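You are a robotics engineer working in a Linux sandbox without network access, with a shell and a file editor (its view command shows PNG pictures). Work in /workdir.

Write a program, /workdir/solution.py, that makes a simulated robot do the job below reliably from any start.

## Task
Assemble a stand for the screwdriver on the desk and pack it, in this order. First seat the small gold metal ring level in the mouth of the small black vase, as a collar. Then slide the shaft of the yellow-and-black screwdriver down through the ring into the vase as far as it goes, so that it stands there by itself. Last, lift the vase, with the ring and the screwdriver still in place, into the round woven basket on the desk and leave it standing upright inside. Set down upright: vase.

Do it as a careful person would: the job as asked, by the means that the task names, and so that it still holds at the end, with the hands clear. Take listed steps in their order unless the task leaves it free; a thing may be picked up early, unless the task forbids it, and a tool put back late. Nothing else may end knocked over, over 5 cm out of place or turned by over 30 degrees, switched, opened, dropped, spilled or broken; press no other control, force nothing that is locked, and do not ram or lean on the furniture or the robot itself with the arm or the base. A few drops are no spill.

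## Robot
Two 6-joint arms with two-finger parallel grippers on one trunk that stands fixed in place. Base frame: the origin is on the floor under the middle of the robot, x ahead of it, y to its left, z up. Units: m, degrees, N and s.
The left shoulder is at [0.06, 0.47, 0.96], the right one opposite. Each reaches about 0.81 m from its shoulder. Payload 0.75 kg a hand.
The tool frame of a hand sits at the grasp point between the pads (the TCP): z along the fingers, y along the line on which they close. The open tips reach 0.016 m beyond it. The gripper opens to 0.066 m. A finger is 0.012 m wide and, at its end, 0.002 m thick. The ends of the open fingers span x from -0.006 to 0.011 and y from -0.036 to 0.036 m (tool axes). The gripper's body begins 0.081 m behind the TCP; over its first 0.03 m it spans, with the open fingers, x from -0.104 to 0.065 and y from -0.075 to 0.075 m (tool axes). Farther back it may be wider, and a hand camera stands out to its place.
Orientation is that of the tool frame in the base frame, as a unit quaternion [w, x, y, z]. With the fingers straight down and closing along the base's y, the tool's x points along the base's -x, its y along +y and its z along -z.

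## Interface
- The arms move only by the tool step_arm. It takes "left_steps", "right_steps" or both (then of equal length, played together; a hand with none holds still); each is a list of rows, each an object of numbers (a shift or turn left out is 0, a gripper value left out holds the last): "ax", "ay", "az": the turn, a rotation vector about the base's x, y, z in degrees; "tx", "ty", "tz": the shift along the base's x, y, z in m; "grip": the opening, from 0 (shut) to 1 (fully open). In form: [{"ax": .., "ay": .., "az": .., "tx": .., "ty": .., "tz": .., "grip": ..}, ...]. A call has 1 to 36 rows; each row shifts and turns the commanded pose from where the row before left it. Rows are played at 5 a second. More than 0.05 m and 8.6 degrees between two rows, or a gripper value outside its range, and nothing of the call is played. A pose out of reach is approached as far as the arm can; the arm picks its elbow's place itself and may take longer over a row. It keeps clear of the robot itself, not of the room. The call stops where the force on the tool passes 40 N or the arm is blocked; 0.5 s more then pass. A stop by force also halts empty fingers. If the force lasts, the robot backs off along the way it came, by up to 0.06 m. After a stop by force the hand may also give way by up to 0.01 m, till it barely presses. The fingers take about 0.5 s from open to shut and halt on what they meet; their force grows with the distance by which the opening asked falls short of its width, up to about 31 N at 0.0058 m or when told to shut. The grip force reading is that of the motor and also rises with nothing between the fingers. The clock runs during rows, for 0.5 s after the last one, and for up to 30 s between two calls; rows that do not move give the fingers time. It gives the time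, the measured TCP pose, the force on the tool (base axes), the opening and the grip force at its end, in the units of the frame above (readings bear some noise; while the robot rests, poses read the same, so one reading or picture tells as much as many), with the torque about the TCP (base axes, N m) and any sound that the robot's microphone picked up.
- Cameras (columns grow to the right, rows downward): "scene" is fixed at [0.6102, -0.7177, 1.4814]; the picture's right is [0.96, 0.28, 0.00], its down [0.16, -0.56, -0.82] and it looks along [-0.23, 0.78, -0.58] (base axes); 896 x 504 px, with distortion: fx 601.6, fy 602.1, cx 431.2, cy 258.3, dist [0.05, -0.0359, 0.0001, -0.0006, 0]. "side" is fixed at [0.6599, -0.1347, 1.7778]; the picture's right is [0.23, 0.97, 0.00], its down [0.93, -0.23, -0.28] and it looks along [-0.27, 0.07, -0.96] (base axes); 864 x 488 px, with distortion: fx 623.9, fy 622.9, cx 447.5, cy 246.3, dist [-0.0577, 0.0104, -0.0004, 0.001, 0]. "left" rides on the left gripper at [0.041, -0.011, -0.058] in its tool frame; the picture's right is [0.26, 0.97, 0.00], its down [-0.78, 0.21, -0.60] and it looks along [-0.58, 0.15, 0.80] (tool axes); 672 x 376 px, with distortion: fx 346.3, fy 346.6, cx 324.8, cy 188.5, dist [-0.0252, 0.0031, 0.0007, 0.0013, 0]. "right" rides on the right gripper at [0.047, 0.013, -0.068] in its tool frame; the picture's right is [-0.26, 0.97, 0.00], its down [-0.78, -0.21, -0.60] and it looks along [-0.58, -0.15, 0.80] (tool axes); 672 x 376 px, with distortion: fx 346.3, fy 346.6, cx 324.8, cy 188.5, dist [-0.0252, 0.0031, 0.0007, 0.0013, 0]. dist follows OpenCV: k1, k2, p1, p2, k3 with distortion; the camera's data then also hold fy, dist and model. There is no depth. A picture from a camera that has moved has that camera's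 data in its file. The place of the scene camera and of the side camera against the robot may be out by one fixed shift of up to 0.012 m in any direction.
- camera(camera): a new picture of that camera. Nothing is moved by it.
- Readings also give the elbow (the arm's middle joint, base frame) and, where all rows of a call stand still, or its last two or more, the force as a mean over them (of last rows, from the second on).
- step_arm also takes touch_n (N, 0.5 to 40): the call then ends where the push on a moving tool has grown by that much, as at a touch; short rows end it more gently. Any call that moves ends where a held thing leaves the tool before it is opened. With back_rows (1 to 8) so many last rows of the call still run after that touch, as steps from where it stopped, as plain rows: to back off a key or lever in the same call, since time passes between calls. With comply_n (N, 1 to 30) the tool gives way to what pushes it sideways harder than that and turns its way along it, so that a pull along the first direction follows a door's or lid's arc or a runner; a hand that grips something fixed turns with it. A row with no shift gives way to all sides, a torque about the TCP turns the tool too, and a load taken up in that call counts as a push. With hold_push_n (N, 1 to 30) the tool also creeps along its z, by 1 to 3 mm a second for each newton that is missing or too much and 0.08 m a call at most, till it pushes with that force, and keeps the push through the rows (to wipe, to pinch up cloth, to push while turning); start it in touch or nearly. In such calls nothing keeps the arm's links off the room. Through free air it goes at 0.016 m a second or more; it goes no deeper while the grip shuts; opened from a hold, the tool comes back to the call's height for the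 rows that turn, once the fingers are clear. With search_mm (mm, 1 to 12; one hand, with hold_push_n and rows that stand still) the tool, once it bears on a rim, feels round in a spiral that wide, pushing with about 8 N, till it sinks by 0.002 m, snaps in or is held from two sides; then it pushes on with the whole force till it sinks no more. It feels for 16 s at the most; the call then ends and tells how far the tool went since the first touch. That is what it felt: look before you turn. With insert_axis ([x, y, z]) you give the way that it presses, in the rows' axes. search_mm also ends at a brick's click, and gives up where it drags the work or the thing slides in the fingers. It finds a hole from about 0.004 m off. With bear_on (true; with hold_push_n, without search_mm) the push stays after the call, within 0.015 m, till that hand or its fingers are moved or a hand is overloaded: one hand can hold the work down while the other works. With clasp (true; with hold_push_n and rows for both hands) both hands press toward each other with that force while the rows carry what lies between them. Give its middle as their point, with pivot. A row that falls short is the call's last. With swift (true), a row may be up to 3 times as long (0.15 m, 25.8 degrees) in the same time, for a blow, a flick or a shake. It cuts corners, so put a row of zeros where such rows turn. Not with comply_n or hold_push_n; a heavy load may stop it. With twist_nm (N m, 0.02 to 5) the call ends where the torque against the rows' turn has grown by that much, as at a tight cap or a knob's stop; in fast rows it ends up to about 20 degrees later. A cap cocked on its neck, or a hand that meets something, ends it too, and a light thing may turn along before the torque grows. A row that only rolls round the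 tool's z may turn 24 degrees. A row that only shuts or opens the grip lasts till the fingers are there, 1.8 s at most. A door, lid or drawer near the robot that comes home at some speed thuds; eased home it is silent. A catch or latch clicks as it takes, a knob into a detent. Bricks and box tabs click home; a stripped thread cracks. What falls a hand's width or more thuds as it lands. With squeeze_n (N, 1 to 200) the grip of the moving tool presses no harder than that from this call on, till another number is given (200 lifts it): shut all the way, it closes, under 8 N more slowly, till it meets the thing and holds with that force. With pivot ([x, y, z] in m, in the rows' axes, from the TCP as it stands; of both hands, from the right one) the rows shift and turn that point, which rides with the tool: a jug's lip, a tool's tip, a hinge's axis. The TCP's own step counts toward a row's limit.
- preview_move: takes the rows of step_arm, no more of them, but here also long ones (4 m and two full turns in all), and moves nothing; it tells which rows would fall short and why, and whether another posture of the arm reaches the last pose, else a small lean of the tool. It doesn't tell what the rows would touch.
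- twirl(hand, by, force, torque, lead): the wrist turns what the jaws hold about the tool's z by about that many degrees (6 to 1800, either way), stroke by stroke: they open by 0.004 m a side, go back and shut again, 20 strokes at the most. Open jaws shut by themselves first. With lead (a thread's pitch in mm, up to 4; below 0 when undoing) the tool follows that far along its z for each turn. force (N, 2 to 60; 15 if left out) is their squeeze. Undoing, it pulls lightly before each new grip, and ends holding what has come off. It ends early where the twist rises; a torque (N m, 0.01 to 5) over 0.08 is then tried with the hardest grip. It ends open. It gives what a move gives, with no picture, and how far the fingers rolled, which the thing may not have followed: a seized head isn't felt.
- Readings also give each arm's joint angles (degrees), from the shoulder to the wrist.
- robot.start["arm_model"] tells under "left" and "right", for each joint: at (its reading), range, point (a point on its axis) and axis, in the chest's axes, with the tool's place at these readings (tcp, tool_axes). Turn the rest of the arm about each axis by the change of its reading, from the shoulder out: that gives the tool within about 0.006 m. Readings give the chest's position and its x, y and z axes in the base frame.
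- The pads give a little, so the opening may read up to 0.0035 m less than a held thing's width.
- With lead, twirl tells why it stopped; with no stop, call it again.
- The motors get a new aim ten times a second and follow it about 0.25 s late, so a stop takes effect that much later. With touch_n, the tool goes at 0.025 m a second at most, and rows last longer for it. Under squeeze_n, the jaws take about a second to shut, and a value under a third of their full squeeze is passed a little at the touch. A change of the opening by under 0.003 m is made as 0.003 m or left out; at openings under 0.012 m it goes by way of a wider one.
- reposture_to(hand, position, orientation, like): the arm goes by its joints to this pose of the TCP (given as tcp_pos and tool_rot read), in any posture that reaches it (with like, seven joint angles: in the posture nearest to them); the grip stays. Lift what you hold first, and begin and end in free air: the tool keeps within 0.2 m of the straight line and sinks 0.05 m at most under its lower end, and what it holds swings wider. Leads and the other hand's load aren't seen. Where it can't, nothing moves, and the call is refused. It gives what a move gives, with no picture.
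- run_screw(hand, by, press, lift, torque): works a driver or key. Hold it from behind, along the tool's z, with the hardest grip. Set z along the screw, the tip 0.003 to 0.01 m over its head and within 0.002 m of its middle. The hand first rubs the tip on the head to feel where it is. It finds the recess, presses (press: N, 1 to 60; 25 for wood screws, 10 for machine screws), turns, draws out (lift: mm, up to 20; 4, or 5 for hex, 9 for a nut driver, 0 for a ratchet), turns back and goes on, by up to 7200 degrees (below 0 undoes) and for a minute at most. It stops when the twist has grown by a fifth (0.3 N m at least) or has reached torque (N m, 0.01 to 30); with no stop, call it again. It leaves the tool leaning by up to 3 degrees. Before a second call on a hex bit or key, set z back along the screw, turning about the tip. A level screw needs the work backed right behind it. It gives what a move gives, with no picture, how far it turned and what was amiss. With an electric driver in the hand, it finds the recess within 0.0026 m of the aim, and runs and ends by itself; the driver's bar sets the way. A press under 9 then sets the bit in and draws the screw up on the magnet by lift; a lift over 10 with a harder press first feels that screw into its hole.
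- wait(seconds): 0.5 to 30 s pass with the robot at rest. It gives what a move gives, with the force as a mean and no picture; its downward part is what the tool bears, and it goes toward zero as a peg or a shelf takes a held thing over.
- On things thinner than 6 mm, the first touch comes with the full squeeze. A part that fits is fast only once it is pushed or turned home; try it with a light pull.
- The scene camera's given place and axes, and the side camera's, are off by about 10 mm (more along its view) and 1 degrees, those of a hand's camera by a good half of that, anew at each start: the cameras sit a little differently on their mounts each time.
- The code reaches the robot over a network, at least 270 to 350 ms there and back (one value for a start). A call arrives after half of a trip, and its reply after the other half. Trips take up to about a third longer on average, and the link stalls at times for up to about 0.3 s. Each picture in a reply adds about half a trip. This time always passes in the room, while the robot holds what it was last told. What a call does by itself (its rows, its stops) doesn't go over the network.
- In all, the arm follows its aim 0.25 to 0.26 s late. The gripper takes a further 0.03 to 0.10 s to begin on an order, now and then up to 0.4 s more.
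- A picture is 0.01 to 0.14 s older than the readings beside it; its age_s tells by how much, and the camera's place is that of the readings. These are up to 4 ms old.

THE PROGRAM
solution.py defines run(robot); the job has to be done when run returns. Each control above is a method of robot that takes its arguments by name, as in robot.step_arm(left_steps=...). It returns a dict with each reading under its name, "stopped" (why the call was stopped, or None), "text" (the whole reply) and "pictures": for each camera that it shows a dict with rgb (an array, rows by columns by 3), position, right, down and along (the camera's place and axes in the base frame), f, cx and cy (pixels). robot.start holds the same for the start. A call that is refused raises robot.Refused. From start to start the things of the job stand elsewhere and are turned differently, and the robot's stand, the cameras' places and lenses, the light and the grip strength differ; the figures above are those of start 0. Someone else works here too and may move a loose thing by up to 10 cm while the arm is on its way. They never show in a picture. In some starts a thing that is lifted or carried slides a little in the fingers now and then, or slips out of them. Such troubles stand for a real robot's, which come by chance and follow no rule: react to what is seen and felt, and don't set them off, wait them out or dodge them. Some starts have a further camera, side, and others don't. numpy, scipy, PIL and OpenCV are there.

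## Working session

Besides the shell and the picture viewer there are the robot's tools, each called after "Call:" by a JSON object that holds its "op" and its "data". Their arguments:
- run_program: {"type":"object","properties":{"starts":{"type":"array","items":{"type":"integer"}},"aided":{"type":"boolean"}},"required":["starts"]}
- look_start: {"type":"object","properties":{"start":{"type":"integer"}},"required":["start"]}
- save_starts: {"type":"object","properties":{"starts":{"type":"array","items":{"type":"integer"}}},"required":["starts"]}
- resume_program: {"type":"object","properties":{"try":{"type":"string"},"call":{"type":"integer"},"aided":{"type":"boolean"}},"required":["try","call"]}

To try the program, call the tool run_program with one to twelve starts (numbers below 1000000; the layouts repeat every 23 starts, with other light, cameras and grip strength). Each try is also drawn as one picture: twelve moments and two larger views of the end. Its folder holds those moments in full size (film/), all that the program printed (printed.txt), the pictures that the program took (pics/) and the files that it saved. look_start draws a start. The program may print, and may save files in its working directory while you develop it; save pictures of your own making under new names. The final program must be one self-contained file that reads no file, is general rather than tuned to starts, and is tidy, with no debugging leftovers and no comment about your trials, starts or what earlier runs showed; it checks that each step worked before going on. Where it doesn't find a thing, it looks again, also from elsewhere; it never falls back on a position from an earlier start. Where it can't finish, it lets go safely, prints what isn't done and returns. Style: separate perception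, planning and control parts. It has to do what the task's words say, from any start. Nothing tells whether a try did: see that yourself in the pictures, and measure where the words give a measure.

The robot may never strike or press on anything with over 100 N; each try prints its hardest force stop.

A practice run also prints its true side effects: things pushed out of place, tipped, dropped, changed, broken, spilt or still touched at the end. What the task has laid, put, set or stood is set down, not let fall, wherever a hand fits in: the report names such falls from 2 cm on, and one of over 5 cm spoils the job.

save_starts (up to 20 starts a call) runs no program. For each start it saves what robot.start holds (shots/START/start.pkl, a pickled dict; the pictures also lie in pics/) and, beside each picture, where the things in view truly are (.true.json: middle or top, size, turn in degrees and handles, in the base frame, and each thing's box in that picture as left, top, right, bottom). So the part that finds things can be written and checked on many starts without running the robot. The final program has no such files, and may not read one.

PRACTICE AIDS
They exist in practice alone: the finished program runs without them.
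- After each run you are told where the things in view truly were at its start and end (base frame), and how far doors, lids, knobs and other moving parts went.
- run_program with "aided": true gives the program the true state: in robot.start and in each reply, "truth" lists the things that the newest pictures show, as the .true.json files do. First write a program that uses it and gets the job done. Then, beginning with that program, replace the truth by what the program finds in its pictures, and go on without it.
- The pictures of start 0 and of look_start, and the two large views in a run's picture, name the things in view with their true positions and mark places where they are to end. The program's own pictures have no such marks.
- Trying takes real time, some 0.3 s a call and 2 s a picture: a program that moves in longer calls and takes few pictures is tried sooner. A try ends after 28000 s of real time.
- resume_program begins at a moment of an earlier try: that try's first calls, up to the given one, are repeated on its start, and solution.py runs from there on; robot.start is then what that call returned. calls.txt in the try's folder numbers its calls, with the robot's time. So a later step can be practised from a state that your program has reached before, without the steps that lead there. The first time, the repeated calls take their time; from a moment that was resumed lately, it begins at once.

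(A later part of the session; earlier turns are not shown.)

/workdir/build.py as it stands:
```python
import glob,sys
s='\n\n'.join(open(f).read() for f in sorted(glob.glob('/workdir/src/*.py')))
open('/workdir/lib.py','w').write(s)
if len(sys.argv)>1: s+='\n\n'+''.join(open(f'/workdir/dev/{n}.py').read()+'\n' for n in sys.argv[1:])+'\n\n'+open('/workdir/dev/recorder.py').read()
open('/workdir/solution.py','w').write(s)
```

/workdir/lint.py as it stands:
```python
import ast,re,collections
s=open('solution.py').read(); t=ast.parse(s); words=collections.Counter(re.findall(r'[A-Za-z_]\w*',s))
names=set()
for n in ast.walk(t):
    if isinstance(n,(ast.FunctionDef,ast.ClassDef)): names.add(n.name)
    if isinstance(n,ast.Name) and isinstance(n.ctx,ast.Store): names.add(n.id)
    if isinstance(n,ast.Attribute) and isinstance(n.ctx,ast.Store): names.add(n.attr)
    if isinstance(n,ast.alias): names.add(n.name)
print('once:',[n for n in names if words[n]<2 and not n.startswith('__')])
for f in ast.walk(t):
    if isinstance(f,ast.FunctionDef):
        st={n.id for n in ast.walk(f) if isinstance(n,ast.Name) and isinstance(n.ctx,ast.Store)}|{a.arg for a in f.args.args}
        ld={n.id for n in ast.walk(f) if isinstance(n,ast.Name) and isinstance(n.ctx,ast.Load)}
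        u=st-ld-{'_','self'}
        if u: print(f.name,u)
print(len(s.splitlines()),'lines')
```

```bash
cd /workdir && python3 build.py && awk 'length>120' src/*.py; python3 lint.py; wc solution.py; sed -n 1,470p solution.py
```

```text
once: ['run', 'numpy']
1838 lines
 1838 11033 93602 solution.py
"""Builds a screwdriver stand from a vase and a ring, and packs it into a basket.

The parts, in order: geometry, calibration, perception, planning, control, and the job itself.
Lengths are in metres and angles in radians, unless a name says otherwise.
"""
from collections import namedtuple
from functools import cached_property
from itertools import combinations, product

import cv2
import numpy as np
from scipy import ndimage
from scipy.optimize import least_squares
from scipy.spatial.transform import Rotation

# ======================================================================================
# Geometry
# ======================================================================================

HANDS = ("left", "right")
DESK_Z = 0.80
UP = np.array([0.0, 0.0, 1.0])
JOINTS = [0, 1, 3, 4, 5, 6]  # the entries of a seven-joint reading that really turn

Pose = namedtuple("Pose", "p R")

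# The corners of the near and the far finger as the hand's camera sees them, in the tool frame;
# y is counted outward from the finger's pad.
FINGER_OUTLINES = np.array([[[14.6, 10.2, -9.4], [9.9, -0.3, 14.2], [0.1, -0.6, 13.3], [-14.6, 3.5, -29.4]],
                            [[14.3, 9.7, -9.6], [8.9, -0.5, 15.8], [-0.8, -1.0, 14.7], [-14.4, 1.9, -29.3]]]) / 1000
# Spheres (x, y, z, radius) that wrap a finger, with y counted as above, and the body of the hand.
FINGER_SPHERES = np.array([[4, 1.5, 12, 4], [2.5, 4, 2, 7], [-3, 8, -10, 7], [5, 8, -10, 7], [-7, 11, -22, 8.5],
                           [7, 11, -22, 8.5], [-11, 15.5, -36, 11], [11, 15.5, -36, 11], [-16, 17, -52, 11],
                           [0, 17, -52, 11], [16, 17, -52, 11], [-9, 17, -68, 12], [9, 17, -68, 12]]) / 1000
HAND_SPHERES = np.array([[0, y, -88, 20] for y in (-57, -28, 0, 28, 57)]
                        + [[x, side * y, z, r] for side in (-1, 1)
                           for x, y, z, r in ((49, 11, -80, 15), (-87, 16, -108, 20), (-66, 12, -116, 18))]
                        + [[-32, 0, -100, 18], [-30, 0, -120, 20]]
                        + [[0, 0, -115, 25], [0, 0, -145, 36], [0, 0, -175, 33]]) / 1000
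FINGER_COUNT = 2 * len(FINGER_SPHERES)
PAD_MIDDLE = 0.003  # the middle of a fingertip along the tool's x
TIP_LENGTH = 0.016  # how far the fingertips reach beyond the TCP
FULL_OPENING = 0.066


class Setback(Exception):
    """A step did not work out, but may be tried again."""


def unit(v):
    v = np.asarray(v, float)
    return v / np.maximum(np.linalg.norm(v, axis=-1, keepdims=True), 1e-12)


def turn(vector):
    """The rotation matrix of a rotation vector."""
    return cv2.Rodrigues(np.asarray(vector, float))[0]


def turn_vector(matrix):
    return Rotation.from_matrix(matrix).as_rotvec()


def angle_between(a, b):
    return float(np.arccos(np.clip(unit(a) @ unit(b), -1, 1)))


def heading(yaw):
    return np.array([np.cos(yaw), np.sin(yaw), 0.0])


def frame_about(axis):
    """A rotation matrix whose third column is the axis."""
    z = unit(axis)
    x = unit(np.cross([0.0, 1.0, 0.0] if abs(z[1]) < 0.9 else UP, z))
    return np.column_stack([x, np.cross(z, x), z])


def tool_axes(yaw, tilt, roll=0.0):
    """Fingers down, leant toward the heading by tilt, then rocked about that heading by roll."""
    return turn(UP * yaw) @ turn([roll, 0, 0]) @ turn([0, -tilt, 0]) @ np.diag([-1.0, 1.0, -1.0])


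def compose(outer, inner):
    """The pose of something that is given in the frame of another pose."""
    return Pose(outer.p + outer.R @ inner.p, outer.R @ inner.R)


def inverse(pose):
    return Pose(-pose.R.T @ pose.p, pose.R.T)


def shifted(pose, shift):
    return Pose(pose.p + shift, pose.R)


def between(start, goal, share):
    return Pose(start.p + share * (goal.p - start.p), turn(share * turn_vector(goal.R @ start.R.T)) @ start.R)


def apart(one, other):
    """The distance and the angle between two poses."""
    return np.linalg.norm(one.p - other.p), np.linalg.norm(turn_vector(one.R @ other.R.T))


def eased(count):
    """Shares of a way, from its first step to its end, with shorter steps at both ends."""
    if count < 3:
        return np.arange(1, count + 1) / count
    steps = np.r_[0.5, np.ones(count - 1), 0.5]
    return np.cumsum(steps) / steps.sum()


def reading_pose(reading, hand):
    w, x, y, z = reading[hand + "_tool_rot"]
    return Pose(np.array(reading[hand + "_tcp_pos"], float), Rotation.from_quat([x, y, z, w]).as_matrix())


def reading_joints(reading, hand):
    return np.radians(np.array(reading[hand + "_joint angles"], float)[JOINTS])


def finger_corners(hand, opening):
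    """The corners of both fingers' outlines in the tool frame."""
    corners = FINGER_OUTLINES.copy()
    corners[..., 1] = (corners[..., 1] + opening / 2) * np.array([[1], [-1]]) * (1 if hand == "right" else -1)
    return corners


class Chain:
    """The kinematics of one arm, with the zero errors of its joints once they are calibrated."""

    def __init__(self, start, hand):
        model = start["arm_model"][hand]
        chest = np.array(start["chest position"], float)
        self.home = np.radians(np.array(model["at"])[JOINTS])
        self.limits = np.radians(np.array(model["range"])[JOINTS])
        self.points = np.array(model["point"])[JOINTS] + chest
        self.axes = unit(np.array(model["axis"])[JOINTS])
        self.tool = Pose(np.array(model["tcp"]) + chest,
                         Rotation.from_matrix(np.array(model["tool_axes"]).T).as_matrix())
        self.shoulder = self.points[1]
        self.zero_error = np.zeros(6)

    def links(self, q):
        """The tool's pose, and a point on each joint's axis and that axis, for joint angles q."""
        R, t, points, axes = np.eye(3), np.zeros(3), [], []
        for point, axis, angle in zip(self.points, self.axes, q - self.home):
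            points.append(R @ point + t)
            axes.append(R @ axis)
            R = R @ turn(axis * angle)
            t = points[-1] - R @ point
        return Pose(R @ self.tool.p + t, R @ self.tool.R), np.array(points), np.array(axes)

    def pose(self, q):
        return self.links(q)[0]

    def true_pose(self, q):
        """Where the tool really is when the joints read q."""
        return self.pose(q + self.zero_error)

    def spheres(self, q, opening):
        """Centres and radii of spheres that wrap the fingers, the hand and the arm, in that order."""
        tool, points, _ = self.links(q + self.zero_error)
        finger = FINGER_SPHERES + [0, opening / 2, 0, 0]
        hand = np.vstack([finger, finger * [1, -1, 1, 1], HAND_SPHERES])
        arm = np.vstack([np.linspace(points[4], points[2], 9), np.linspace(points[2], points[1], 7)])
        return np.vstack([tool.p + hand[:, :3] @ tool.R.T, arm]), np.r_[hand[:, 3], [0.034] * 9, [0.05] * 7]

    def correction(self, q, zero_error=None):
        """The rigid motion (R, t) that takes what is read at joint angles q to what is true."""
        read = self.pose(q)
        true = self.pose(q + (self.zero_error if zero_error is None else zero_error))
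        R = true.R @ read.R.T
        return R, true.p - R @ read.p

    def allows(self, q):
        return bool(np.all(q > self.limits[:, 0] + 0.05) and np.all(q < self.limits[:, 1] - 0.05))

    def postures(self, goal):
        """The joint readings, one for each way that the wrist can bend, that put the tool at a true pose."""
        wrist = goal.p + goal.R @ self.tool.R.T @ (self.points[4] - self.tool.p)
        lengths = np.linalg.norm(self.points[[2, 4]] - self.points[[1, 2]], axis=1)
        if np.linalg.norm(wrist - self.shoulder) > lengths.sum() - 0.002:
            return []
        q = np.r_[self.home[:3], 0.0, 0.0, 0.0]
        for _ in range(20):
            pose, points, axes = self.links(q)
            if np.linalg.norm(wrist - points[4]) < 1e-4:
                break
            step = np.linalg.lstsq(np.cross(axes[:3], points[4] - points[:3]).T, wrist - points[4], rcond=None)[0]
            q[:3] += np.clip(step, -0.4, 0.4)
        else:
            return []
        frame = np.column_stack([axes[3], axes[4], np.cross(axes[3], axes[4])])
        M = frame.T @ goal.R @ pose.R.T @ frame
        found = [np.r_[q[:3], np.arctan2(s * M[1, 0], -s * M[2, 0]), s * np.arccos(np.clip(M[0, 0], -1, 1)),
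                       np.arctan2(s * M[0, 1], s * M[0, 2])] - self.zero_error for s in (1, -1)]
        return [q for q in found if self.allows(q)]

    def solve(self, goal, seed, free_axis=None):
        """Joint readings near the seed that put the tool at a true pose, or None.

        With free_axis the tool may end turned about that axis, and the forearm keeps its roll.
        """
        q = np.array(seed, float)
        keep = np.eye(3) if free_axis is None else frame_about(free_axis)[:, :2].T
        moving = [0, 1, 2, 3, 4, 5] if free_axis is None else [0, 1, 2, 4, 5]
        for _ in range(40):
            pose, points, axes = self.links(q + self.zero_error)
            if free_axis is None:
                twist = turn_vector(goal.R @ pose.R.T)
            else:
                twist = np.cross(pose.R @ goal.R.T @ free_axis, free_axis)
            miss = np.r_[goal.p - pose.p, 0.2 * keep @ twist]
            if np.abs(miss).max() < 2e-5:
                return q if self.allows(q) else None
            jacobian = np.vstack([np.cross(axes, pose.p - points).T, 0.2 * keep @ axes.T])[:, moving]
            step = np.linalg.solve(jacobian.T @ jacobian + 2e-6 * np.eye(len(moving)), jacobian.T @ miss)
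            q[moving] += step * min(1.0, 0.4 / max(np.abs(step).max(), 1e-9))
        return None


class View:
    """One picture together with the best known place of its camera."""

    def __init__(self, name, picture, reading):
        self.name = name
        self.rgb = np.asarray(picture["rgb"])
        self.height, self.width = self.rgb.shape[:2]
        self.K = np.array([[picture["f"], 0, picture["cx"]],
                           [0, picture.get("fy", picture["f"]), picture["cy"]], [0, 0, 1.0]])
        self.dist = np.array(picture.get("dist", np.zeros(5)), float)
        axes = np.column_stack([picture["right"], picture["down"], picture["along"]])
        self.given = Pose(np.array(picture["position"], float), Rotation.from_matrix(axes).as_matrix())
        self.p, self.R = self.given
        self.joints = {hand: reading_joints(reading, hand) for hand in HANDS}
        self.openings = {hand: reading[hand + "_gripper_width"] for hand in HANDS}
        self.tool = reading_pose(reading, name) if name in HANDS else None
        self.depth = np.full((self.height, self.width), 9.0, np.float32)  # how far the robot leaves the view free

    @cached_property
    def colours(self):
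        """The logarithms of red, green and blue, and a measure of yellowness that shadows change little."""
        logs = np.log(cv2.GaussianBlur(self.rgb.astype(np.float32), (0, 0), 0.8) + 12)
        return np.dstack([logs, logs @ np.float32([-0.8, 1.8, -1.0])])

    def sees(self, points):
        """Which of the points lie in the picture and are not hidden by the robot."""
        uv = np.rint(self.project(points)).astype(int)
        inside = np.all((uv >= 2) & (uv < [self.width - 2, self.height - 2]), axis=-1)
        uv[~inside] = 0
        return inside & ((points - self.p) @ self.R[:, 2] < self.depth[uv[..., 1], uv[..., 0]])

    def pixels(self, local):
        """The pixels of points that are given in the camera's own axes."""
        depth = np.maximum(local[..., 2], 1e-3)
        x, y = local[..., 0] / depth, local[..., 1] / depth
        r2 = np.minimum(x * x + y * y, 1.6)
        k1, k2, p1, p2, k3 = self.dist
        radial = 1 + r2 * (k1 + r2 * (k2 + r2 * k3))
        u = x * radial + 2 * p1 * x * y + p2 * (r2 + 2 * x * x)
        v = y * radial + p1 * (r2 + 2 * y * y) + 2 * p2 * x * y
        uv = np.stack([self.K[0, 0] * u + self.K[0, 2], self.K[1, 1] * v + self.K[1, 2]], -1)
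        return np.where(local[..., 2:] > 1e-3, np.clip(uv, -2e4, 2e4), -2e4)

    def project(self, points):
        return self.pixels((np.asarray(points, float) - self.p) @ self.R)

    def local_rays(self, uv):
        flat = cv2.undistortPoints(np.asarray(uv, float).reshape(-1, 1, 2), self.K, self.dist).reshape(-1, 2)
        return np.column_stack([flat, np.ones(len(flat))])

    def pixel_size(self, point):
        """The width that one pixel covers at a point."""
        return float(np.linalg.norm(point - self.p)) / self.K[0, 0]


def sample(image, uv, outside=0.0):
    """Bilinear look-up of an image at an array of pixel places."""
    shape = uv.shape[:-1]
    flat = uv.reshape(-1, 2).astype(np.float32)
    count = len(flat)
    grid = np.resize(flat, (count // 1024 + 1, 1024, 2))
    values = cv2.remap(image, grid, None, cv2.INTER_LINEAR, borderValue=(outside,) * 4)
    return values.reshape(-1, *image.shape[2:])[:count].reshape(*shape, *image.shape[2:])


def desk_grid(cell, z=DESK_Z, x_range=(0.2, 0.85), y_range=(-0.6, 0.45)):
    """A regular grid of points over the working area, indexed [x, y]."""
    x, y = np.meshgrid(np.arange(*x_range, cell), np.arange(*y_range, cell), indexing="ij")
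    return np.stack([x, y, np.full_like(x, z)], -1)


# ======================================================================================
# Calibration: the joints' zero errors and the cameras' mounts, from the grain of the desk
# ======================================================================================

Features = namedtuple("Features", "xy rays descriptors angles")


def finger_silhouette(views):
    """The pixels that stay dark and colourless in all pictures of one hand camera: its open fingers."""
    brightest = np.percentile([cv2.blur(v.rgb, (3, 3)) for v in views], 90, axis=0)
    dark = (brightest[..., 0] < 0.5 * np.percentile(brightest[..., 0], 65)).astype(np.uint8)
    dark = cv2.morphologyEx(dark, cv2.MORPH_OPEN, np.ones((3, 3), np.uint8))
    count, labels, stats, _ = cv2.connectedComponentsWithStats(dark)
    large = [i for i in range(1, count) if stats[i, cv2.CC_STAT_AREA] > 0.02 * dark.size]
    return np.isin(labels, large).astype(np.uint8)


def desk_features(view, usable):
    """SIFT features of the picture as it would look from straight above the desk."""
    cell = 0.001
    grid = desk_grid(cell)
    grey = np.log(view.rgb.astype(np.float32).mean(2) + 12)
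    grey = np.clip(128 + 250 * (grey - cv2.GaussianBlur(grey, (0, 0), 12)), 0, 255).astype(np.uint8)
    uv = view.project(grid).astype(np.float32)
    flat = cv2.remap(grey, uv, None, cv2.INTER_CUBIC, borderValue=128)
    mask = cv2.erode(cv2.remap(usable, uv, None, cv2.INTER_NEAREST), np.ones((7, 7), np.uint8))
    points, descriptors = cv2.SIFT_create(2500, contrastThreshold=0.015, edgeThreshold=8).detectAndCompute(flat, mask)
    if len(points) < 12:
        return None
    places = grid[0, 0] + cell * np.array([[k.pt[1], k.pt[0], 0.0] for k in points])
    return Features(places[:, :2].astype(np.float32), view.local_rays(view.project(places)),
                    np.sqrt(descriptors / descriptors.sum(1, keepdims=True)),
                    np.array([k.angle for k in points], np.float32))


def match_features(a, b):
    """Index pairs of the features that show the same spots of the desk."""
    cost = 2 - 2 * a.descriptors @ b.descriptors.T
    apart = np.hypot(a.xy[:, None, 0] - b.xy[None, :, 0], a.xy[:, None, 1] - b.xy[None, :, 1])
    cost[(apart > 0.1) | (np.abs((a.angles[:, None] - b.angles[None] + 180) % 360 - 180) > 25)] = 4
    rows, best = np.arange(len(cost)), cost.argmin(1)
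    first, second = np.partition(cost, 1, axis=1)[:, :2].T
    good = (first < 0.6 * second) & (first < 0.25) & (cost.argmin(0)[best] == rows)
    rows, best = rows[good], best[good]
    if len(rows) >= 10:
        _, inliers = cv2.findHomography(1000 * a.xy[rows], 1000 * b.xy[best], cv2.RANSAC, 1.5)
        if inliers is not None and inliers.sum() >= 10:
            kept = np.flatnonzero(inliers.ravel())
            kept = kept[::len(kept) // 80 + 1]
            return rows[kept], best[kept]
    return rows[:0], best[:0]


class Calibration:
    """Finds how the arms and cameras truly stand, and puts each new picture in its true place."""

    def __init__(self, chains, cameras):
        self.chains = chains
        self.slots, spread = {}, []
        for name in cameras:
            start = len(spread)
            if name in HANDS:  # turn and shift of the mount, then the joints' zero errors
                spread += [0.008] * 3 + [0.005] * 3 + [0.015, 0.008, 0.008, 0.04, 0.03, 0.05]
            else:
                spread += [0.015] * 3 + [0.01] * 3
            self.slots[name] = slice(start, len(spread))
        self.spread = np.array(spread)
        self.values = np.zeros(len(spread))

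    def mounted(self, view, values):
        """The camera's pose with the error of its mount, but not that of the arm, taken out."""
        own = values[self.slots[view.name]]
        frame = view.tool.R if view.tool else np.eye(3)
        return Pose(view.given.p + frame @ own[3:6], turn(frame @ own[:3]) @ view.given.R)

    def camera_pose(self, view, values):
        pose = self.mounted(view, values)
        if view.name not in HANDS:
            return pose
        R, t = self.chains[view.name].correction(view.joints[view.name], values[self.slots[view.name]][6:])
        return Pose(R @ pose.p + t, R @ pose.R)

    def place(self, view):
        """Gives the view its true pose, and marks where the robot stands in front of the scene."""
        view.p, view.R = self.camera_pose(view, self.values)
        view.depth[:] = 9.0
        for hand, chain in self.chains.items():
            if hand == view.name:
                tool = chain.true_pose(view.joints[hand])
                for corners in finger_corners(hand, view.openings[hand]):
                    corners[[0, 3]] += [[1.0], [0.35]] * (corners[[0, 3]] - corners[[1, 2]])
                    uv = view.project(tool.p + corners @ tool.R.T)
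                    wedge = np.vstack([uv, uv[[0, 3]] + 400 * unit(uv[[0, 3]] - uv[[1, 2]])]).astype(np.int32)
                    cv2.fillConvexPoly(view.depth, cv2.convexHull(wedge), 0.0)
                    cv2.polylines(view.depth, [cv2.convexHull(wedge)], True, 0.0, 7)
                continue
            centres, radii = chain.spheres(view.joints[hand], view.openings[hand])
            depths = (centres - view.p) @ view.R[:, 2]
            for i in np.argsort(-depths):
                if depths[i] > radii[i]:
                    size = int(1.1 * radii[i] / depths[i] * view.K[0, 0]) + 2
                    cv2.circle(view.depth, tuple(view.project(centres[i]).astype(int).tolist()), size, depths[i], -1)
        return view

    def finger_misfit(self, view, distance_map, values):
        """How far, in pixels, the edges of the finger model lie from those of the silhouette."""
        corners = finger_corners(view.name, view.openings[view.name])
        shares = np.linspace(0.15, 0.85, 5)[:, None]
        points = (corners[:, :-1, None] + shares * np.diff(corners, axis=1)[:, :, None]).reshape(-1, 3)
        camera = self.mounted(view, values)
        uv = view.pixels((view.tool.p + points @ view.tool.R.T - camera.p) @ camera.R)
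        return ndimage.map_coordinates(distance_map, [uv[:, 1], uv[:, 0]], order=1, mode="nearest")

    def fit(self, views):
        """Adjusts all errors so that the views agree on the desk. Returns the good matches per camera."""
        masks, outlines = {}, []
        for hand in HANDS:
            own = [v for v in views if v.name == hand]
            fingers = finger_silhouette(own)
            masks[hand] = cv2.erode(1 - fingers, np.ones((9, 9), np.uint8))
            signed = ndimage.distance_transform_edt(1 - fingers) - ndimage.distance_transform_edt(fingers)
            outlines.append((own[0], ndimage.gaussian_filter(signed, 1.0)))
        features = [desk_features(self.place(v), masks.get(v.name, 1) * (v.depth > 5).astype(np.uint8)) for v in views]
        owners, rays = [], []
        for i, j in combinations(range(len(views)), 2):
            if features[i] and features[j]:
                a, b = match_features(features[i], features[j])
                owners += [(i, j)] * len(a)
                rays += list(zip(features[i].rays[a], features[j].rays[b]))
        if not owners:
            return dict.fromkeys(self.slots, 0)
        owners, rays = np.array(owners), np.array(rays)

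        def desk_misfit(values):
            poses = [self.camera_pose(v, values) for v in views]
            origins = np.array([pose.p for pose in poses])[owners]
            directions = np.einsum("nkij,nkj->nki", np.array([pose.R for pose in poses])[owners], rays)
            depths = (DESK_Z - origins[..., 2]) / directions[..., 2]
            spots = origins + directions * depths[..., None]
            return 400 * (spots[:, 0] - spots[:, 1])[:, :2] / np.linalg.norm(depths, axis=1, keepdims=True)

        def residuals(scaled, weights, finger_weight):
            values = scaled * self.spread
            fingers = [finger_weight * self.finger_misfit(v, signed, values) for v, signed in outlines]
            return np.concatenate([(desk_misfit(values) * weights[:, None]).ravel(), scaled, *fingers])

        weights = np.full(len(owners), 0.1)
        for scale, finger_weight in ((8, 0.3), (4, 0.3), (2, 0.5), (1.5, 1), (1, 1), (1, 1)):
            self.values = self.spread * least_squares(
                residuals, self.values / self.spread, args=(weights, finger_weight), loss="soft_l1", max_nfev=4).x
            misfit = np.linalg.norm(desk_misfit(self.values), axis=1)
            weights = 0.5 / (1 + (misfit / scale) ** 2)
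        for hand in HANDS:
            self.chains[hand].zero_error = self.values[self.slots[hand]][6:].copy()
        names = np.array([self.place(v).name for v in views])[owners]
        return {name: int(np.sum((names == name).any(1) & (misfit < 1.5))) for name in self.slots}


# ======================================================================================
# Perception: the outlines of the four things, and where they fit the pictures
# ======================================================================================

Outline = namedtuple("Outline", "points across lengths yellow")
Match = namedtuple("Match", "pose score seen")  # seen: how many whole outlines the views show together
Portrait = namedtuple("Portrait", "pose view")


class Solid:
    """A body of revolution about its own z.

    The profile lists (radius, height) in mm, counterclockwise round the material. Its stretches
    that are named in yellow have that colour, and its corners named in lines show as edges.
    """

    def __init__(self, name, profile, yellow=(), lines=(), step=0.004, sectors=40):
        self.name = name
```

```bash
cd /workdir && cat src/50_control.py
```

```text
# ======================================================================================
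# Control
# ======================================================================================

# A soft joint rests behind its aim: it sags by SAG x its gravity moment, and friction holds it
# up to PLAY + PLAY_PER_LOAD x that moment to either side (degrees; moments in N m).
SAG = np.array([0.0, 0.163, 0.09, 0.73, 0.73, 0.0])
PLAY = np.array([0.16, 0.38, 0.27, 0.16, 0.16, 0.17])
PLAY_PER_LOAD = np.array([0.0, 0.095, 0.025, 0.0, 0.0, 0.0])
TAKE_UP = np.radians([0.15, 0.2, 0.2, 0.2, 0.2, 0.2])  # the travel over which half of the play is taken up
NIMBLE = np.array([0.7, 0.25, 0.8, 1.0, 1.0, 0.3])  # how much each joint is used for the last millimetres
# In a stretched arm, friction reads as nearly the force that stops a call, and more so at speed.
# With a burden, the shoulder and the elbow then turn no more than CAREFUL_ROW in a row.
STRETCHED, BENT = np.radians([65, 100])  # angles of the elbow
CAREFUL_ROW = np.radians([0.5, 1.0])
MOST_ROWS, CAREFUL_ROWS = 36, 4  # in one call; with a burden the grip is checked more often
# A hand is held up if it trails its command by more than MOST_LAG, or ends more than MOST_MISS from its goal.
MOST_LAG, MOST_MISS = 0.08, 0.025


class Link:
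    """The line to the robot, which keeps the newest readings."""

    def __init__(self, robot):
        self.robot = robot
        self.reading = robot.start

    def call(self, control, **arguments):
        try:
            reply = getattr(self.robot, control)(**arguments)
        except self.robot.Refused as refusal:
            raise Setback(f"{control} was refused: {refusal}") from refusal
        if "left_tcp_pos" in reply:
            self.reading = reply
        return reply

    def picture(self, camera):
        return View(camera, self.call("camera", camera=camera)["pictures"][camera], self.reading)


class Arm:
    """Moves one hand to true poses, making up for the sag and the friction of its joints."""

    def __init__(self, link, hand, chain):
        self.link, self.hand, self.chain = link, hand, chain
        self.grip = None
        self.synchronise()

    @property
    def joints(self):
        """The joint angles, refined with the pose reading, which is the finer of the two."""
        coarse = reading_joints(self.link.reading, self.hand)
        pose, points, axes = self.chain.links(coarse)
        jacobian = np.cross(axes, pose.p - points).T
        miss = reading_pose(self.link.reading, self.hand).p - pose.p
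        return coarse + jacobian.T @ np.linalg.solve(jacobian @ jacobian.T + 0.01 * np.eye(3), miss)

    @property
    def pose(self):
        return self.chain.true_pose(self.joints)

    @property
    def opening(self):
        return self.link.reading[self.hand + "_gripper_width"]

    @property
    def burden(self):
        return self.grip.mass if self.grip else 0.0

    @property
    def has_lost_load(self):
        return self.grip is not None and self.opening < (self.grip.closed + self.grip.least) / 2

    def synchronise(self):
        """Makes the robot's commanded pose a known one, close to where the arm stands."""
        q = self.joints
        self.push = np.zeros(6)  # each joint's place within its play, from -1 to 1
        self.command = self.chain.pose(q - self.lag(q, self.push))
        x, y, z, w = Rotation.from_matrix(self.command.R).as_quat()
        self.link.call("reposture_to", hand=self.hand, position=self.command.p.tolist(),
                       orientation=[float(w), float(x), float(y), float(z)],
                       like=np.degrees(np.insert(q, 2, 0.0)).tolist())

    def sag_and_play(self, q):
        pose, points, axes = self.chain.links(q)
        masses = ((points[2], 0.9, 2), (points[4], 0.75, 3), (0.6 * points[4] + 0.4 * pose.p, 0.75, 5),
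                  (pose.p, self.burden, 5))
        moment = np.zeros(6)
        for place, mass, carriers in masses:
            moment[:carriers] += np.sum(np.cross(place - points, -9.81 * mass * UP) * axes, axis=1)[:carriers]
        return np.radians(SAG * moment), np.radians(PLAY + PLAY_PER_LOAD * np.abs(moment))

    def lag(self, q, push):
        sag, play = self.sag_and_play(q)
        return sag - push * play

    def commands(self, path, haste):
        """The poses to command for a list of joint angles. What the lag model misses now is carried along."""
        q = self.joints
        aim = q - self.lag(q, self.push)
        expected = self.chain.pose(aim)
        shift, twist = self.command.p - expected.p, turn_vector(self.command.R @ expected.R.T)
        commands, last, length = [], self.command, 0.0
        for goal in path:
            self.push = np.clip(self.push + (goal - q) / TAKE_UP, -1, 1)
            length += np.linalg.norm(self.chain.pose(goal).p - self.chain.pose(q).p)
            q, last_aim, aim = goal, aim, goal - self.lag(goal, self.push)
            share, pose = np.exp(-length / 0.25), self.chain.pose(aim)
            command = Pose(pose.p + share * shift, turn(share * twist) @ pose.R)
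            distance, angle = apart(last, command)
            largest = haste * CAREFUL_ROW * np.interp(q[2], [STRETCHED, BENT], [1, 10])
            parts = 1 + int(max(distance / 0.049, np.degrees(angle) / 8.5, *np.abs(aim - last_aim)[1:3] / largest))
            commands += [between(last, command, (part + 1) / parts) for part in range(parts)]
            last = command
        return commands + [last]

    def row_to(self, command):
        step = np.r_[command.p - self.command.p, np.degrees(turn_vector(command.R @ self.command.R.T))]
        self.command = command
        return dict(zip(("tx", "ty", "tz", "ax", "ay", "az"), step.round(9).tolist()))

    def play(self, commands, opening):
        """Plays commands in as many calls as it takes, and tells whether all went smoothly."""
        size = CAREFUL_ROWS if self.burden else MOST_ROWS
        for first in range(0, len(commands), size):
            rows = [self.row_to(command) for command in commands[first:first + size]]
            if opening is not None and first == 0:
                rows[0]["grip"] = opening / FULL_OPENING
            reply = self.link.call("step_arm", **{self.hand + "_steps": rows})
            lag = np.linalg.norm(self.command.p - reading_pose(reply, self.hand).p)
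            if reply["stopped"] or lag > MOST_LAG or self.has_lost_load:
                return False
        return True

    def follow(self, path, opening=None):
        """Goes through a list of joint angles. After a halt that friction may explain it goes on with more care."""
        goal = self.chain.true_pose(path[-1])
        for haste in (1 if self.burden else 10, 0.7, 0.4):
            if self.play(self.commands(path, haste), opening) and np.linalg.norm(goal.p - self.pose.p) < MOST_MISS:
                return
            self.synchronise()
            if self.has_lost_load:
                raise Setback(f"the load has slipped out of the {self.hand} hand")
            if self.joints[2] > (STRETCHED + BENT) / 2 or len(path) < 2:
                break
            path = path[np.argmin(np.linalg.norm(np.array(path) - self.joints, axis=1)):]
        raise Setback(f"the {self.hand} arm was held up")

    def swing(self, goal, pace=0.03):
        """Goes to joint angles along a straight line in joint space."""
        start = self.joints
        travel = np.linalg.norm(self.chain.pose(goal).p - self.chain.pose(start).p)
        count = int(max(travel / pace, np.abs(goal - start).max() / (4 * pace))) + 1
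        self.follow([start + (goal - start) * s for s in eased(count)])

    def slide(self, goal, pace=0.02, free_axis=None, opening=None):
        """Goes to a true pose along a straight line."""
        q, start = self.joints, self.pose
        distance, angle = apart(start, goal)
        path = []
        for share in eased(int(max(distance / pace, angle / (4 * pace))) + 1):
            q = self.chain.solve(between(start, goal, share), q, free_axis)
            if q is None:
                raise Setback(f"the {self.hand} hand cannot reach its goal")
            path.append(q)
        self.follow(path, opening)

    def nudge(self, shift):
        """Shifts the TCP by a few millimetres, mainly with the joints that have the least friction."""
        q = self.joints
        pose, points, axes = self.chain.links(q + self.chain.zero_error)
        jacobian = np.cross(axes, pose.p - points).T * NIMBLE
        self.follow([q + NIMBLE * (jacobian.T @ np.linalg.solve(jacobian @ jacobian.T + 1e-4 * np.eye(3), shift))])

    def settle(self, goal, tolerance=0.0012, free_axis=None):
        """Slides to a pose, then corrects until the readings agree with its place."""
        self.slide(goal, free_axis=free_axis)
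        for _ in range(6):
            miss = goal.p - self.pose.p
            if np.linalg.norm(miss) < tolerance:
                break
            self.nudge(miss)
            if np.linalg.norm(goal.p - self.pose.p) > max(0.008, 0.8 * np.linalg.norm(miss)):
                raise Setback(f"something is in the way of the {self.hand} hand")

    def move_fingers(self, opening, squeeze):
        rows = [{"grip": opening / FULL_OPENING}, {"tz": 0.0}]
        self.link.call("step_arm", **{self.hand + "_steps": rows}, squeeze_n=squeeze)

    def close(self, grip):
        """Closes the fingers on a thing, and tells whether they hold it well."""
        self.grip = grip
        self.move_fingers(grip.closed, grip.squeeze)
        return grip.least < self.opening < grip.most

    def open(self, opening):
        self.grip = None
        self.move_fingers(opening, 200)
```

```bash
cd /workdir && cat src/60_job.py
```

```text
# ======================================================================================
# The job
# ======================================================================================

LEVEL, ASKEW, ON_EDGE = np.radians([6, 20, 45])
STEPS = {RING: "seating the ring level in the vase's mouth", DRIVER: "standing the screwdriver in the vase",
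         VASE: "standing the vase in the basket"}
MOST_SETBACKS, MOST_REPEATS = 18, 6
PATIENCE = 3  # after so many like setbacks the load is set down and taken in another way


def required(way, purpose):
    if way is None:
        raise Setback(f"there is no way to {purpose}")
    return way


class Job:
    """Does the three steps in their order, and looks before and after each."""

    def __init__(self, robot):
        self.link = Link(robot)
        chains = {hand: Chain(robot.start, hand) for hand in HANDS}
        self.calibration = Calibration(chains, robot.start["pictures"])
        self.arms = {hand: Arm(self.link, hand, chains[hand]) for hand in HANDS}
        self.scene = Scene(self.link, self.calibration)
        self.planner = Planner(self.arms, self.scene)
        self.retreat = None  # the working arm, the pose where it is clear again, and its free axis
        self.origin = None  # the pose from which the load was taken, and how it was held then
        self.presses, self.ring_is_level, self.checked = 0, False, False

    # Deciding what comes next

    def work(self):
        """Takes step after step. After a setback it draws back and goes on from how things then stand."""
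        setbacks = []
        while len(setbacks) < MOST_SETBACKS and all(setbacks.count(one) < MOST_REPEATS for one in setbacks):
            try:
                self.recover()
                if self.holder() and setbacks.count(setbacks[-1]) == PATIENCE:
                    self.planner.failures.append(compose(*self.origin))
                    self.put_back(self.holder())
                while not self.checked:
                    self.step()
                print("Done: the vase stands in the basket, with the ring and the screwdriver in place.")
                return
            except Setback as setback:
                print(f"Setback: {setback}.")
                setbacks.append(str(setback))
        self.give_up()

    def is_done(self, solid):
        return self.scene.at_home(solid) and (solid is not RING or self.ring_is_level)

    def holder(self):
        return next((arm for arm in self.arms.values() if self.scene.load(arm)), None)

    def step(self):
        holder = self.holder()
        due = next((solid for solid in STEPS if not self.is_done(solid)), None)
        if self.scene.clutter is None:
            self.get_bearings()
        elif self.scene.lost:
            self.find()
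        elif holder and holder.grip is GRIPS.get(due):
            {RING: self.seat_ring, DRIVER: self.stand_driver, VASE: self.pack_vase}[due](holder)
        elif holder:
            self.put_back(holder)
        elif due is RING and self.scene.at_home(RING):
            self.level_ring()
        elif due:
            self.take(due)
        else:
            self.check_result()

    def recover(self):
        """Gets the working hand clear, and opens it if its load has slipped out."""
        holder = self.holder()
        if holder and holder.has_lost_load:
            self.let_go(holder, None, FULL_OPENING, 0.09)
        self.withdraw()

    def give_up(self):
        """Sets down what is held, clears the hands away as far as that works, and tells what is left to do."""
        for action in (self.recover, lambda: self.holder() and self.put_back(self.holder()), self.park_all):
            try:
                action()
            except Setback as setback:
                print(f"Setback: {setback}.")
        for solid, step in STEPS.items():
            if not self.is_done(solid):
                print(f"Not done: {step}.")
        if all(map(self.is_done, STEPS)):
            print("Not done: the final check.")

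    # Getting about

    def park(self, arm):
        goal = np.radians(PARK[arm.hand])
        if np.abs(arm.joints - goal).max() > 0.1:
            arm.follow(self.planner.route(arm, goal), None if self.scene.load(arm) else FULL_OPENING)

    def park_all(self, but=None):
        for arm in self.arms.values():
            if arm is not but and self.scene.load(arm) is not VASE:
                self.park(arm)

    def enter(self, way, opening=None):
        """Clears the other arm away and brings this one to the start of its way."""
        self.park_all(but=way.arm)
        start = shifted(way.goal, way.back)
        if self.scene.load(way.arm) is VASE:
            self.lift_vase(way.arm, start.p[2])
            way.arm.slide(start, pace=0.01, free_axis=UP)
        else:
            way.arm.follow(self.planner.route(way.arm, way.entry), opening)
        self.retreat = (way.arm, start, way.free_axis)

    def lift_vase(self, arm, height):
        for pose in self.planner.lift_vase(arm, height):
            arm.slide(pose, pace=0.01, free_axis=UP)

    def withdraw(self):
        if self.retreat:
            (arm, pose, free_axis), self.retreat = self.retreat, None
            arm.slide(pose, free_axis=free_axis)

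    # Looking

    def get_bearings(self):
        """Looks the desk over from many places with both hands, calibrates, and finds what is where."""
        views = []
        for hand in ("left", "right"):
            self.arms[hand].swing(np.radians(PARK[hand]))
        for hand in ("right", "left"):
            for angles in SURVEY[hand]:
                self.arms[hand].swing(np.radians(angles), pace=0.04)
                views += self.scene.look(hand)
            self.arms[hand].swing(np.radians(PARK[hand]), pace=0.04)
        latest = self.scene.look()
        start = self.link.robot.start
        views += [View(name, picture, start) for name, picture in start["pictures"].items()]
        matches = self.calibration.fit(views + latest)
        if min(matches[hand] for hand in HANDS) < 100:
            raise Setback("the pictures of the desk do not agree well enough")
        self.scene.find(latest)
        self.scene.find(views + latest)
        self.scene.clutter = Clutter(views + latest, self.scene.bodies())

    def find(self):
        """Looks for what is lost from where the arms wait, and then with each empty hand from above the desk."""
        self.park_all()
        views = self.scene.look()
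        self.scene.find(views)
        if self.scene.lost:
            self.scene.lose_all()
            self.scene.find(views)
        for arm in self.arms.values():
            if self.scene.lost and self.scene.carriers.get(VASE) in self.arms.values():
                self.put_back(self.holder())
                self.park_all()
            if self.scene.lost and not self.scene.load(arm):
                for angles in SURVEY[arm.hand]:
                    arm.follow(self.planner.route(arm, np.radians(angles + RAISED)))
                    views = self.scene.look(arm.hand) + views
                self.park(arm)
                self.scene.find(views)
        if self.scene.lost:
            raise Setback(" and ".join(sorted(f"the {solid.name}" for solid in self.scene.lost)) + " cannot be found")
        if self.scene.at_home(DRIVER):
            self.scene.confirm(DRIVER, views)

    def watch(self):
        """Checks how the load is held and that nothing has been moved. Returns the views by camera."""
        views = self.scene.look()
        self.scene.follow(views)
        return {view.name: view for view in views}

    def check_result(self):
        self.park_all()
        views = self.scene.look()
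        self.scene.follow(views)
        self.scene.confirm(VASE, views)
        self.scene.confirm(DRIVER, views)
        self.checked = True

    # Taking and letting go

    def grasp(self, solid, way, grip):
        """Comes closer in stages with a look at each, and grips the thing."""
        arm, hold = way.arm, compose(inverse(self.scene.pose(solid)), way.goal)
        self.enter(way, grip.opened)
        self.watch()
        for share in (0.55, 0.25):
            arm.slide(shifted(compose(self.scene.pose(solid), hold), share * way.back), free_axis=way.free_axis)
            self.watch()
        pose = self.scene.pose(solid)
        self.origin = (pose, hold)
        goal = compose(pose, hold)
        self.planner.failures.append(goal)  # until the grip has proved good
        arm.settle(goal, 0.0012 if solid is RING else 0.002, way.free_axis)
        if not arm.close(grip):
            arm.open(grip.opened)
            self.scene.lose(solid)
            raise Setback(f"the fingers did not get a good grip on the {solid.name}")
        self.planner.failures.pop()
        aside = arm.pose.R[:, 1] * (arm.pose.R[:, 1] @ (arm.pose.p - goal.p))
        self.scene.note(solid, shifted(pose, aside), arm)

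    def take(self, solid):
        """Grips a thing, lifts it, and looks how it is held."""
        way = {RING: self.planner.take_ring, DRIVER: self.planner.take_driver, VASE: self.planner.take_vase}[solid]()
        if solid is DRIVER and (way is None or way.cost > DRAG_COST):
            way = cheapest([way, self.planner.drag_driver()])
        if isinstance(way, Drag):
            self.drag_clear(way)
            raise Setback("the screwdriver was hemmed in, and had to be drawn clear")
        self.grasp(solid, required(way, f"take the {solid.name}"), GRIPS[solid])
        if solid is VASE:
            self.retreat = None
            self.lift_vase(way.arm, way.arm.pose.p[2] + VASE_LIFT[2])
        else:
            self.retreat = (way.arm, shifted(way.arm.pose, way.back), None)
            self.withdraw()
        self.watch()

    def drag_clear(self, drag):
        arm = drag.way.arm
        self.grasp(DRIVER, drag.way, drag.grip)
        try:
            arm.slide(shifted(arm.pose, drag.shift + 0.003 * UP), pace=0.006)
        finally:
            self.let_go(arm, None, drag.grip.opened, 0.09)

    def let_go(self, arm, home, opening, back):
        """Opens the fingers and draws them straight back. A load that is not left in a home has to be found again."""
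        solid = self.scene.load(arm)
        if home:
            self.scene.note(solid, self.scene.pose(solid), home)
        else:
            self.scene.lose(solid)
        arm.open(opening)
        self.retreat = (arm, shifted(arm.pose, -back * arm.pose.R[:, 2]), UP if solid is VASE else None)
        self.withdraw()

    def put_back(self, arm):
        """Sets the load down on the desk again, to be found and taken afresh."""
        solid = self.scene.load(arm)
        way = required(self.planner.put_back(arm, *self.origin), f"put the {solid.name} back")
        self.enter(way)
        arm.settle(shifted(way.goal, 0.008 * UP), 0.002, way.free_axis)
        arm.slide(shifted(way.goal, -0.001 * UP), pace=0.003, free_axis=way.free_axis)
        self.let_go(arm, None, GRIPS[solid].opened, 0.09)

    def bring(self, arm, plan):
        """Carries the load to the start of the way to its home. Without such a way it is put back."""
        solid = self.scene.load(arm)
        way = plan(arm, inverse(self.scene.places[solid]))
        if way is None:
            self.put_back(arm)
        self.enter(required(way, f"bring the {solid.name} to the {SEATS[solid].home.name} as it is held"))
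        return way

    # The three steps

    def seat_ring(self, arm):
        way = self.bring(arm, self.planner.put_ring)

        def aim(offset):
            return self.planner.upright(arm, self.scene.pose(VASE).p + UP * (VASE.height + 0.003) + offset)

        for offset in (0.45 * way.back, 0.009 * UP):
            self.watch()
            arm.settle(aim(offset), 0.002)
        close_up = [self.watch()[arm.hand]]
        self.scene.follow_in_hand(RING, close_up)
        self.scene.refine(VASE, close_up)
        arm.settle(aim(0.003 * UP), 0.001)
        self.presses, self.ring_is_level = 0, False
        self.let_go(arm, VASE, 0.048, 0.05)
        self.scene.confirm(RING, self.scene.look())

    def take_out_ring(self, way):
        """Pinches a ring that stands on edge, to lean it on the desk beside the vase, where it tips flat."""
        self.grasp(RING, way, EDGE_GRIP)
        self.scene.note(RING, compose(way.arm.pose, PINCHED_RING), way.arm)
        vase, basket = self.scene.pose(VASE), self.scene.pose(BASKET)
        spot = vase.p + 0.12 * unit(basket.p - vase.p) + UP * (RING_RADIUS + RING_TUBE)
        self.origin = (Pose(spot, way.arm.pose.R @ turn([0.35, 0, 0]) @ PINCHED_RING.R), inverse(PINCHED_RING))

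    def press_ring(self, way, tilt):
        """Presses the ring home with both fingertips, one of them following its high side down."""
        arm, hold = way.arm, compose(inverse(self.scene.pose(VASE)), way.goal)
        self.enter(way, 2 * RING_RADIUS * np.cos(tilt) - 0.002)
        self.watch()

        def aim(height):
            return shifted(compose(self.scene.pose(VASE), hold), height * UP)

        arm.settle(aim(RING_RADIUS * np.sin(tilt) + 0.005))
        for angle in np.arange(tilt - 0.25, 0.15, -0.25):
            arm.slide(aim(RING_RADIUS * np.sin(angle)), pace=0.002, opening=2 * RING_RADIUS * np.cos(angle) - 0.002)
        arm.slide(aim(-0.005), pace=0.002, opening=2 * RING_RADIUS - 0.003)
        self.presses += 1

    def level_ring(self):
        """Presses the ring home and looks how it then lies. A ring on edge would only wedge, and is taken out."""
        ring = self.scene.pose(RING)
        tilt, low_side = lean(ring), np.arctan2(ring.R[1, 2], ring.R[0, 2])
        yaws = low_side + np.pi / 2 + np.arange(0, 2 * np.pi, np.pi if tilt > LEVEL else np.pi / 6)
        way = required(self.planner.press_ring(yaws), "reach the ring in the vase")
        if tilt > ON_EDGE:
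            self.take_out_ring(way._replace(goal=shifted(way.goal, -RING_RADIUS * np.cos(tilt) * heading(low_side))))
            raise Setback("the ring stood on edge, and has to be seated afresh")
        self.press_ring(way, tilt)
        self.withdraw()
        close_up = self.scene.look(way.arm.hand)
        self.park(way.arm)
        self.scene.confirm(RING, close_up + self.scene.look())
        if lean(self.scene.pose(RING)) > LEVEL * (1 + self.presses) / 2:
            raise Setback("the ring is not level yet")
        self.ring_is_level = True

    def stand_driver(self, arm):
        self.bring(arm, self.planner.put_driver)
        ring = self.scene.fit_at_home(RING, list(self.watch().values()))
        if ring.score < LEAST_SCORE[RING] or lean(ring.pose) > ASKEW:
            self.ring_is_level = False
            self.scene.lose(RING)
            raise Setback("the ring no longer sits level in the vase")

        def aim(height):
            return self.planner.upright(arm, self.scene.pose(VASE).p + UP * height)

        for height in (RING_SEAT + 0.02, RING_SEAT - 0.015, DRIVER_SEAT + 0.02):
            arm.settle(aim(height), 0.002)
            self.watch()
        arm.slide(aim(DRIVER_SEAT - 0.002), pace=0.004)
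        self.let_go(arm, VASE, 0.06, 0.07)
        self.scene.confirm(DRIVER, self.scene.look())

    def pack_vase(self, arm):
        way = self.bring(arm, self.planner.put_vase)
        spot = compose(way.goal, self.scene.places[VASE]).p - self.scene.pose(BASKET).p

        def aim(height):
            return self.planner.upright(arm, self.scene.pose(BASKET).p + spot + UP * height)

        self.watch()
        arm.slide(aim(0.02), pace=0.015, free_axis=UP)
        self.watch()
        arm.settle(aim(0.008), 0.002, UP)
        arm.slide(aim(-0.003), pace=0.003, free_axis=UP)
        self.let_go(arm, BASKET, FULL_OPENING, 0.09)


def run(robot):
    Job(robot).work()
```

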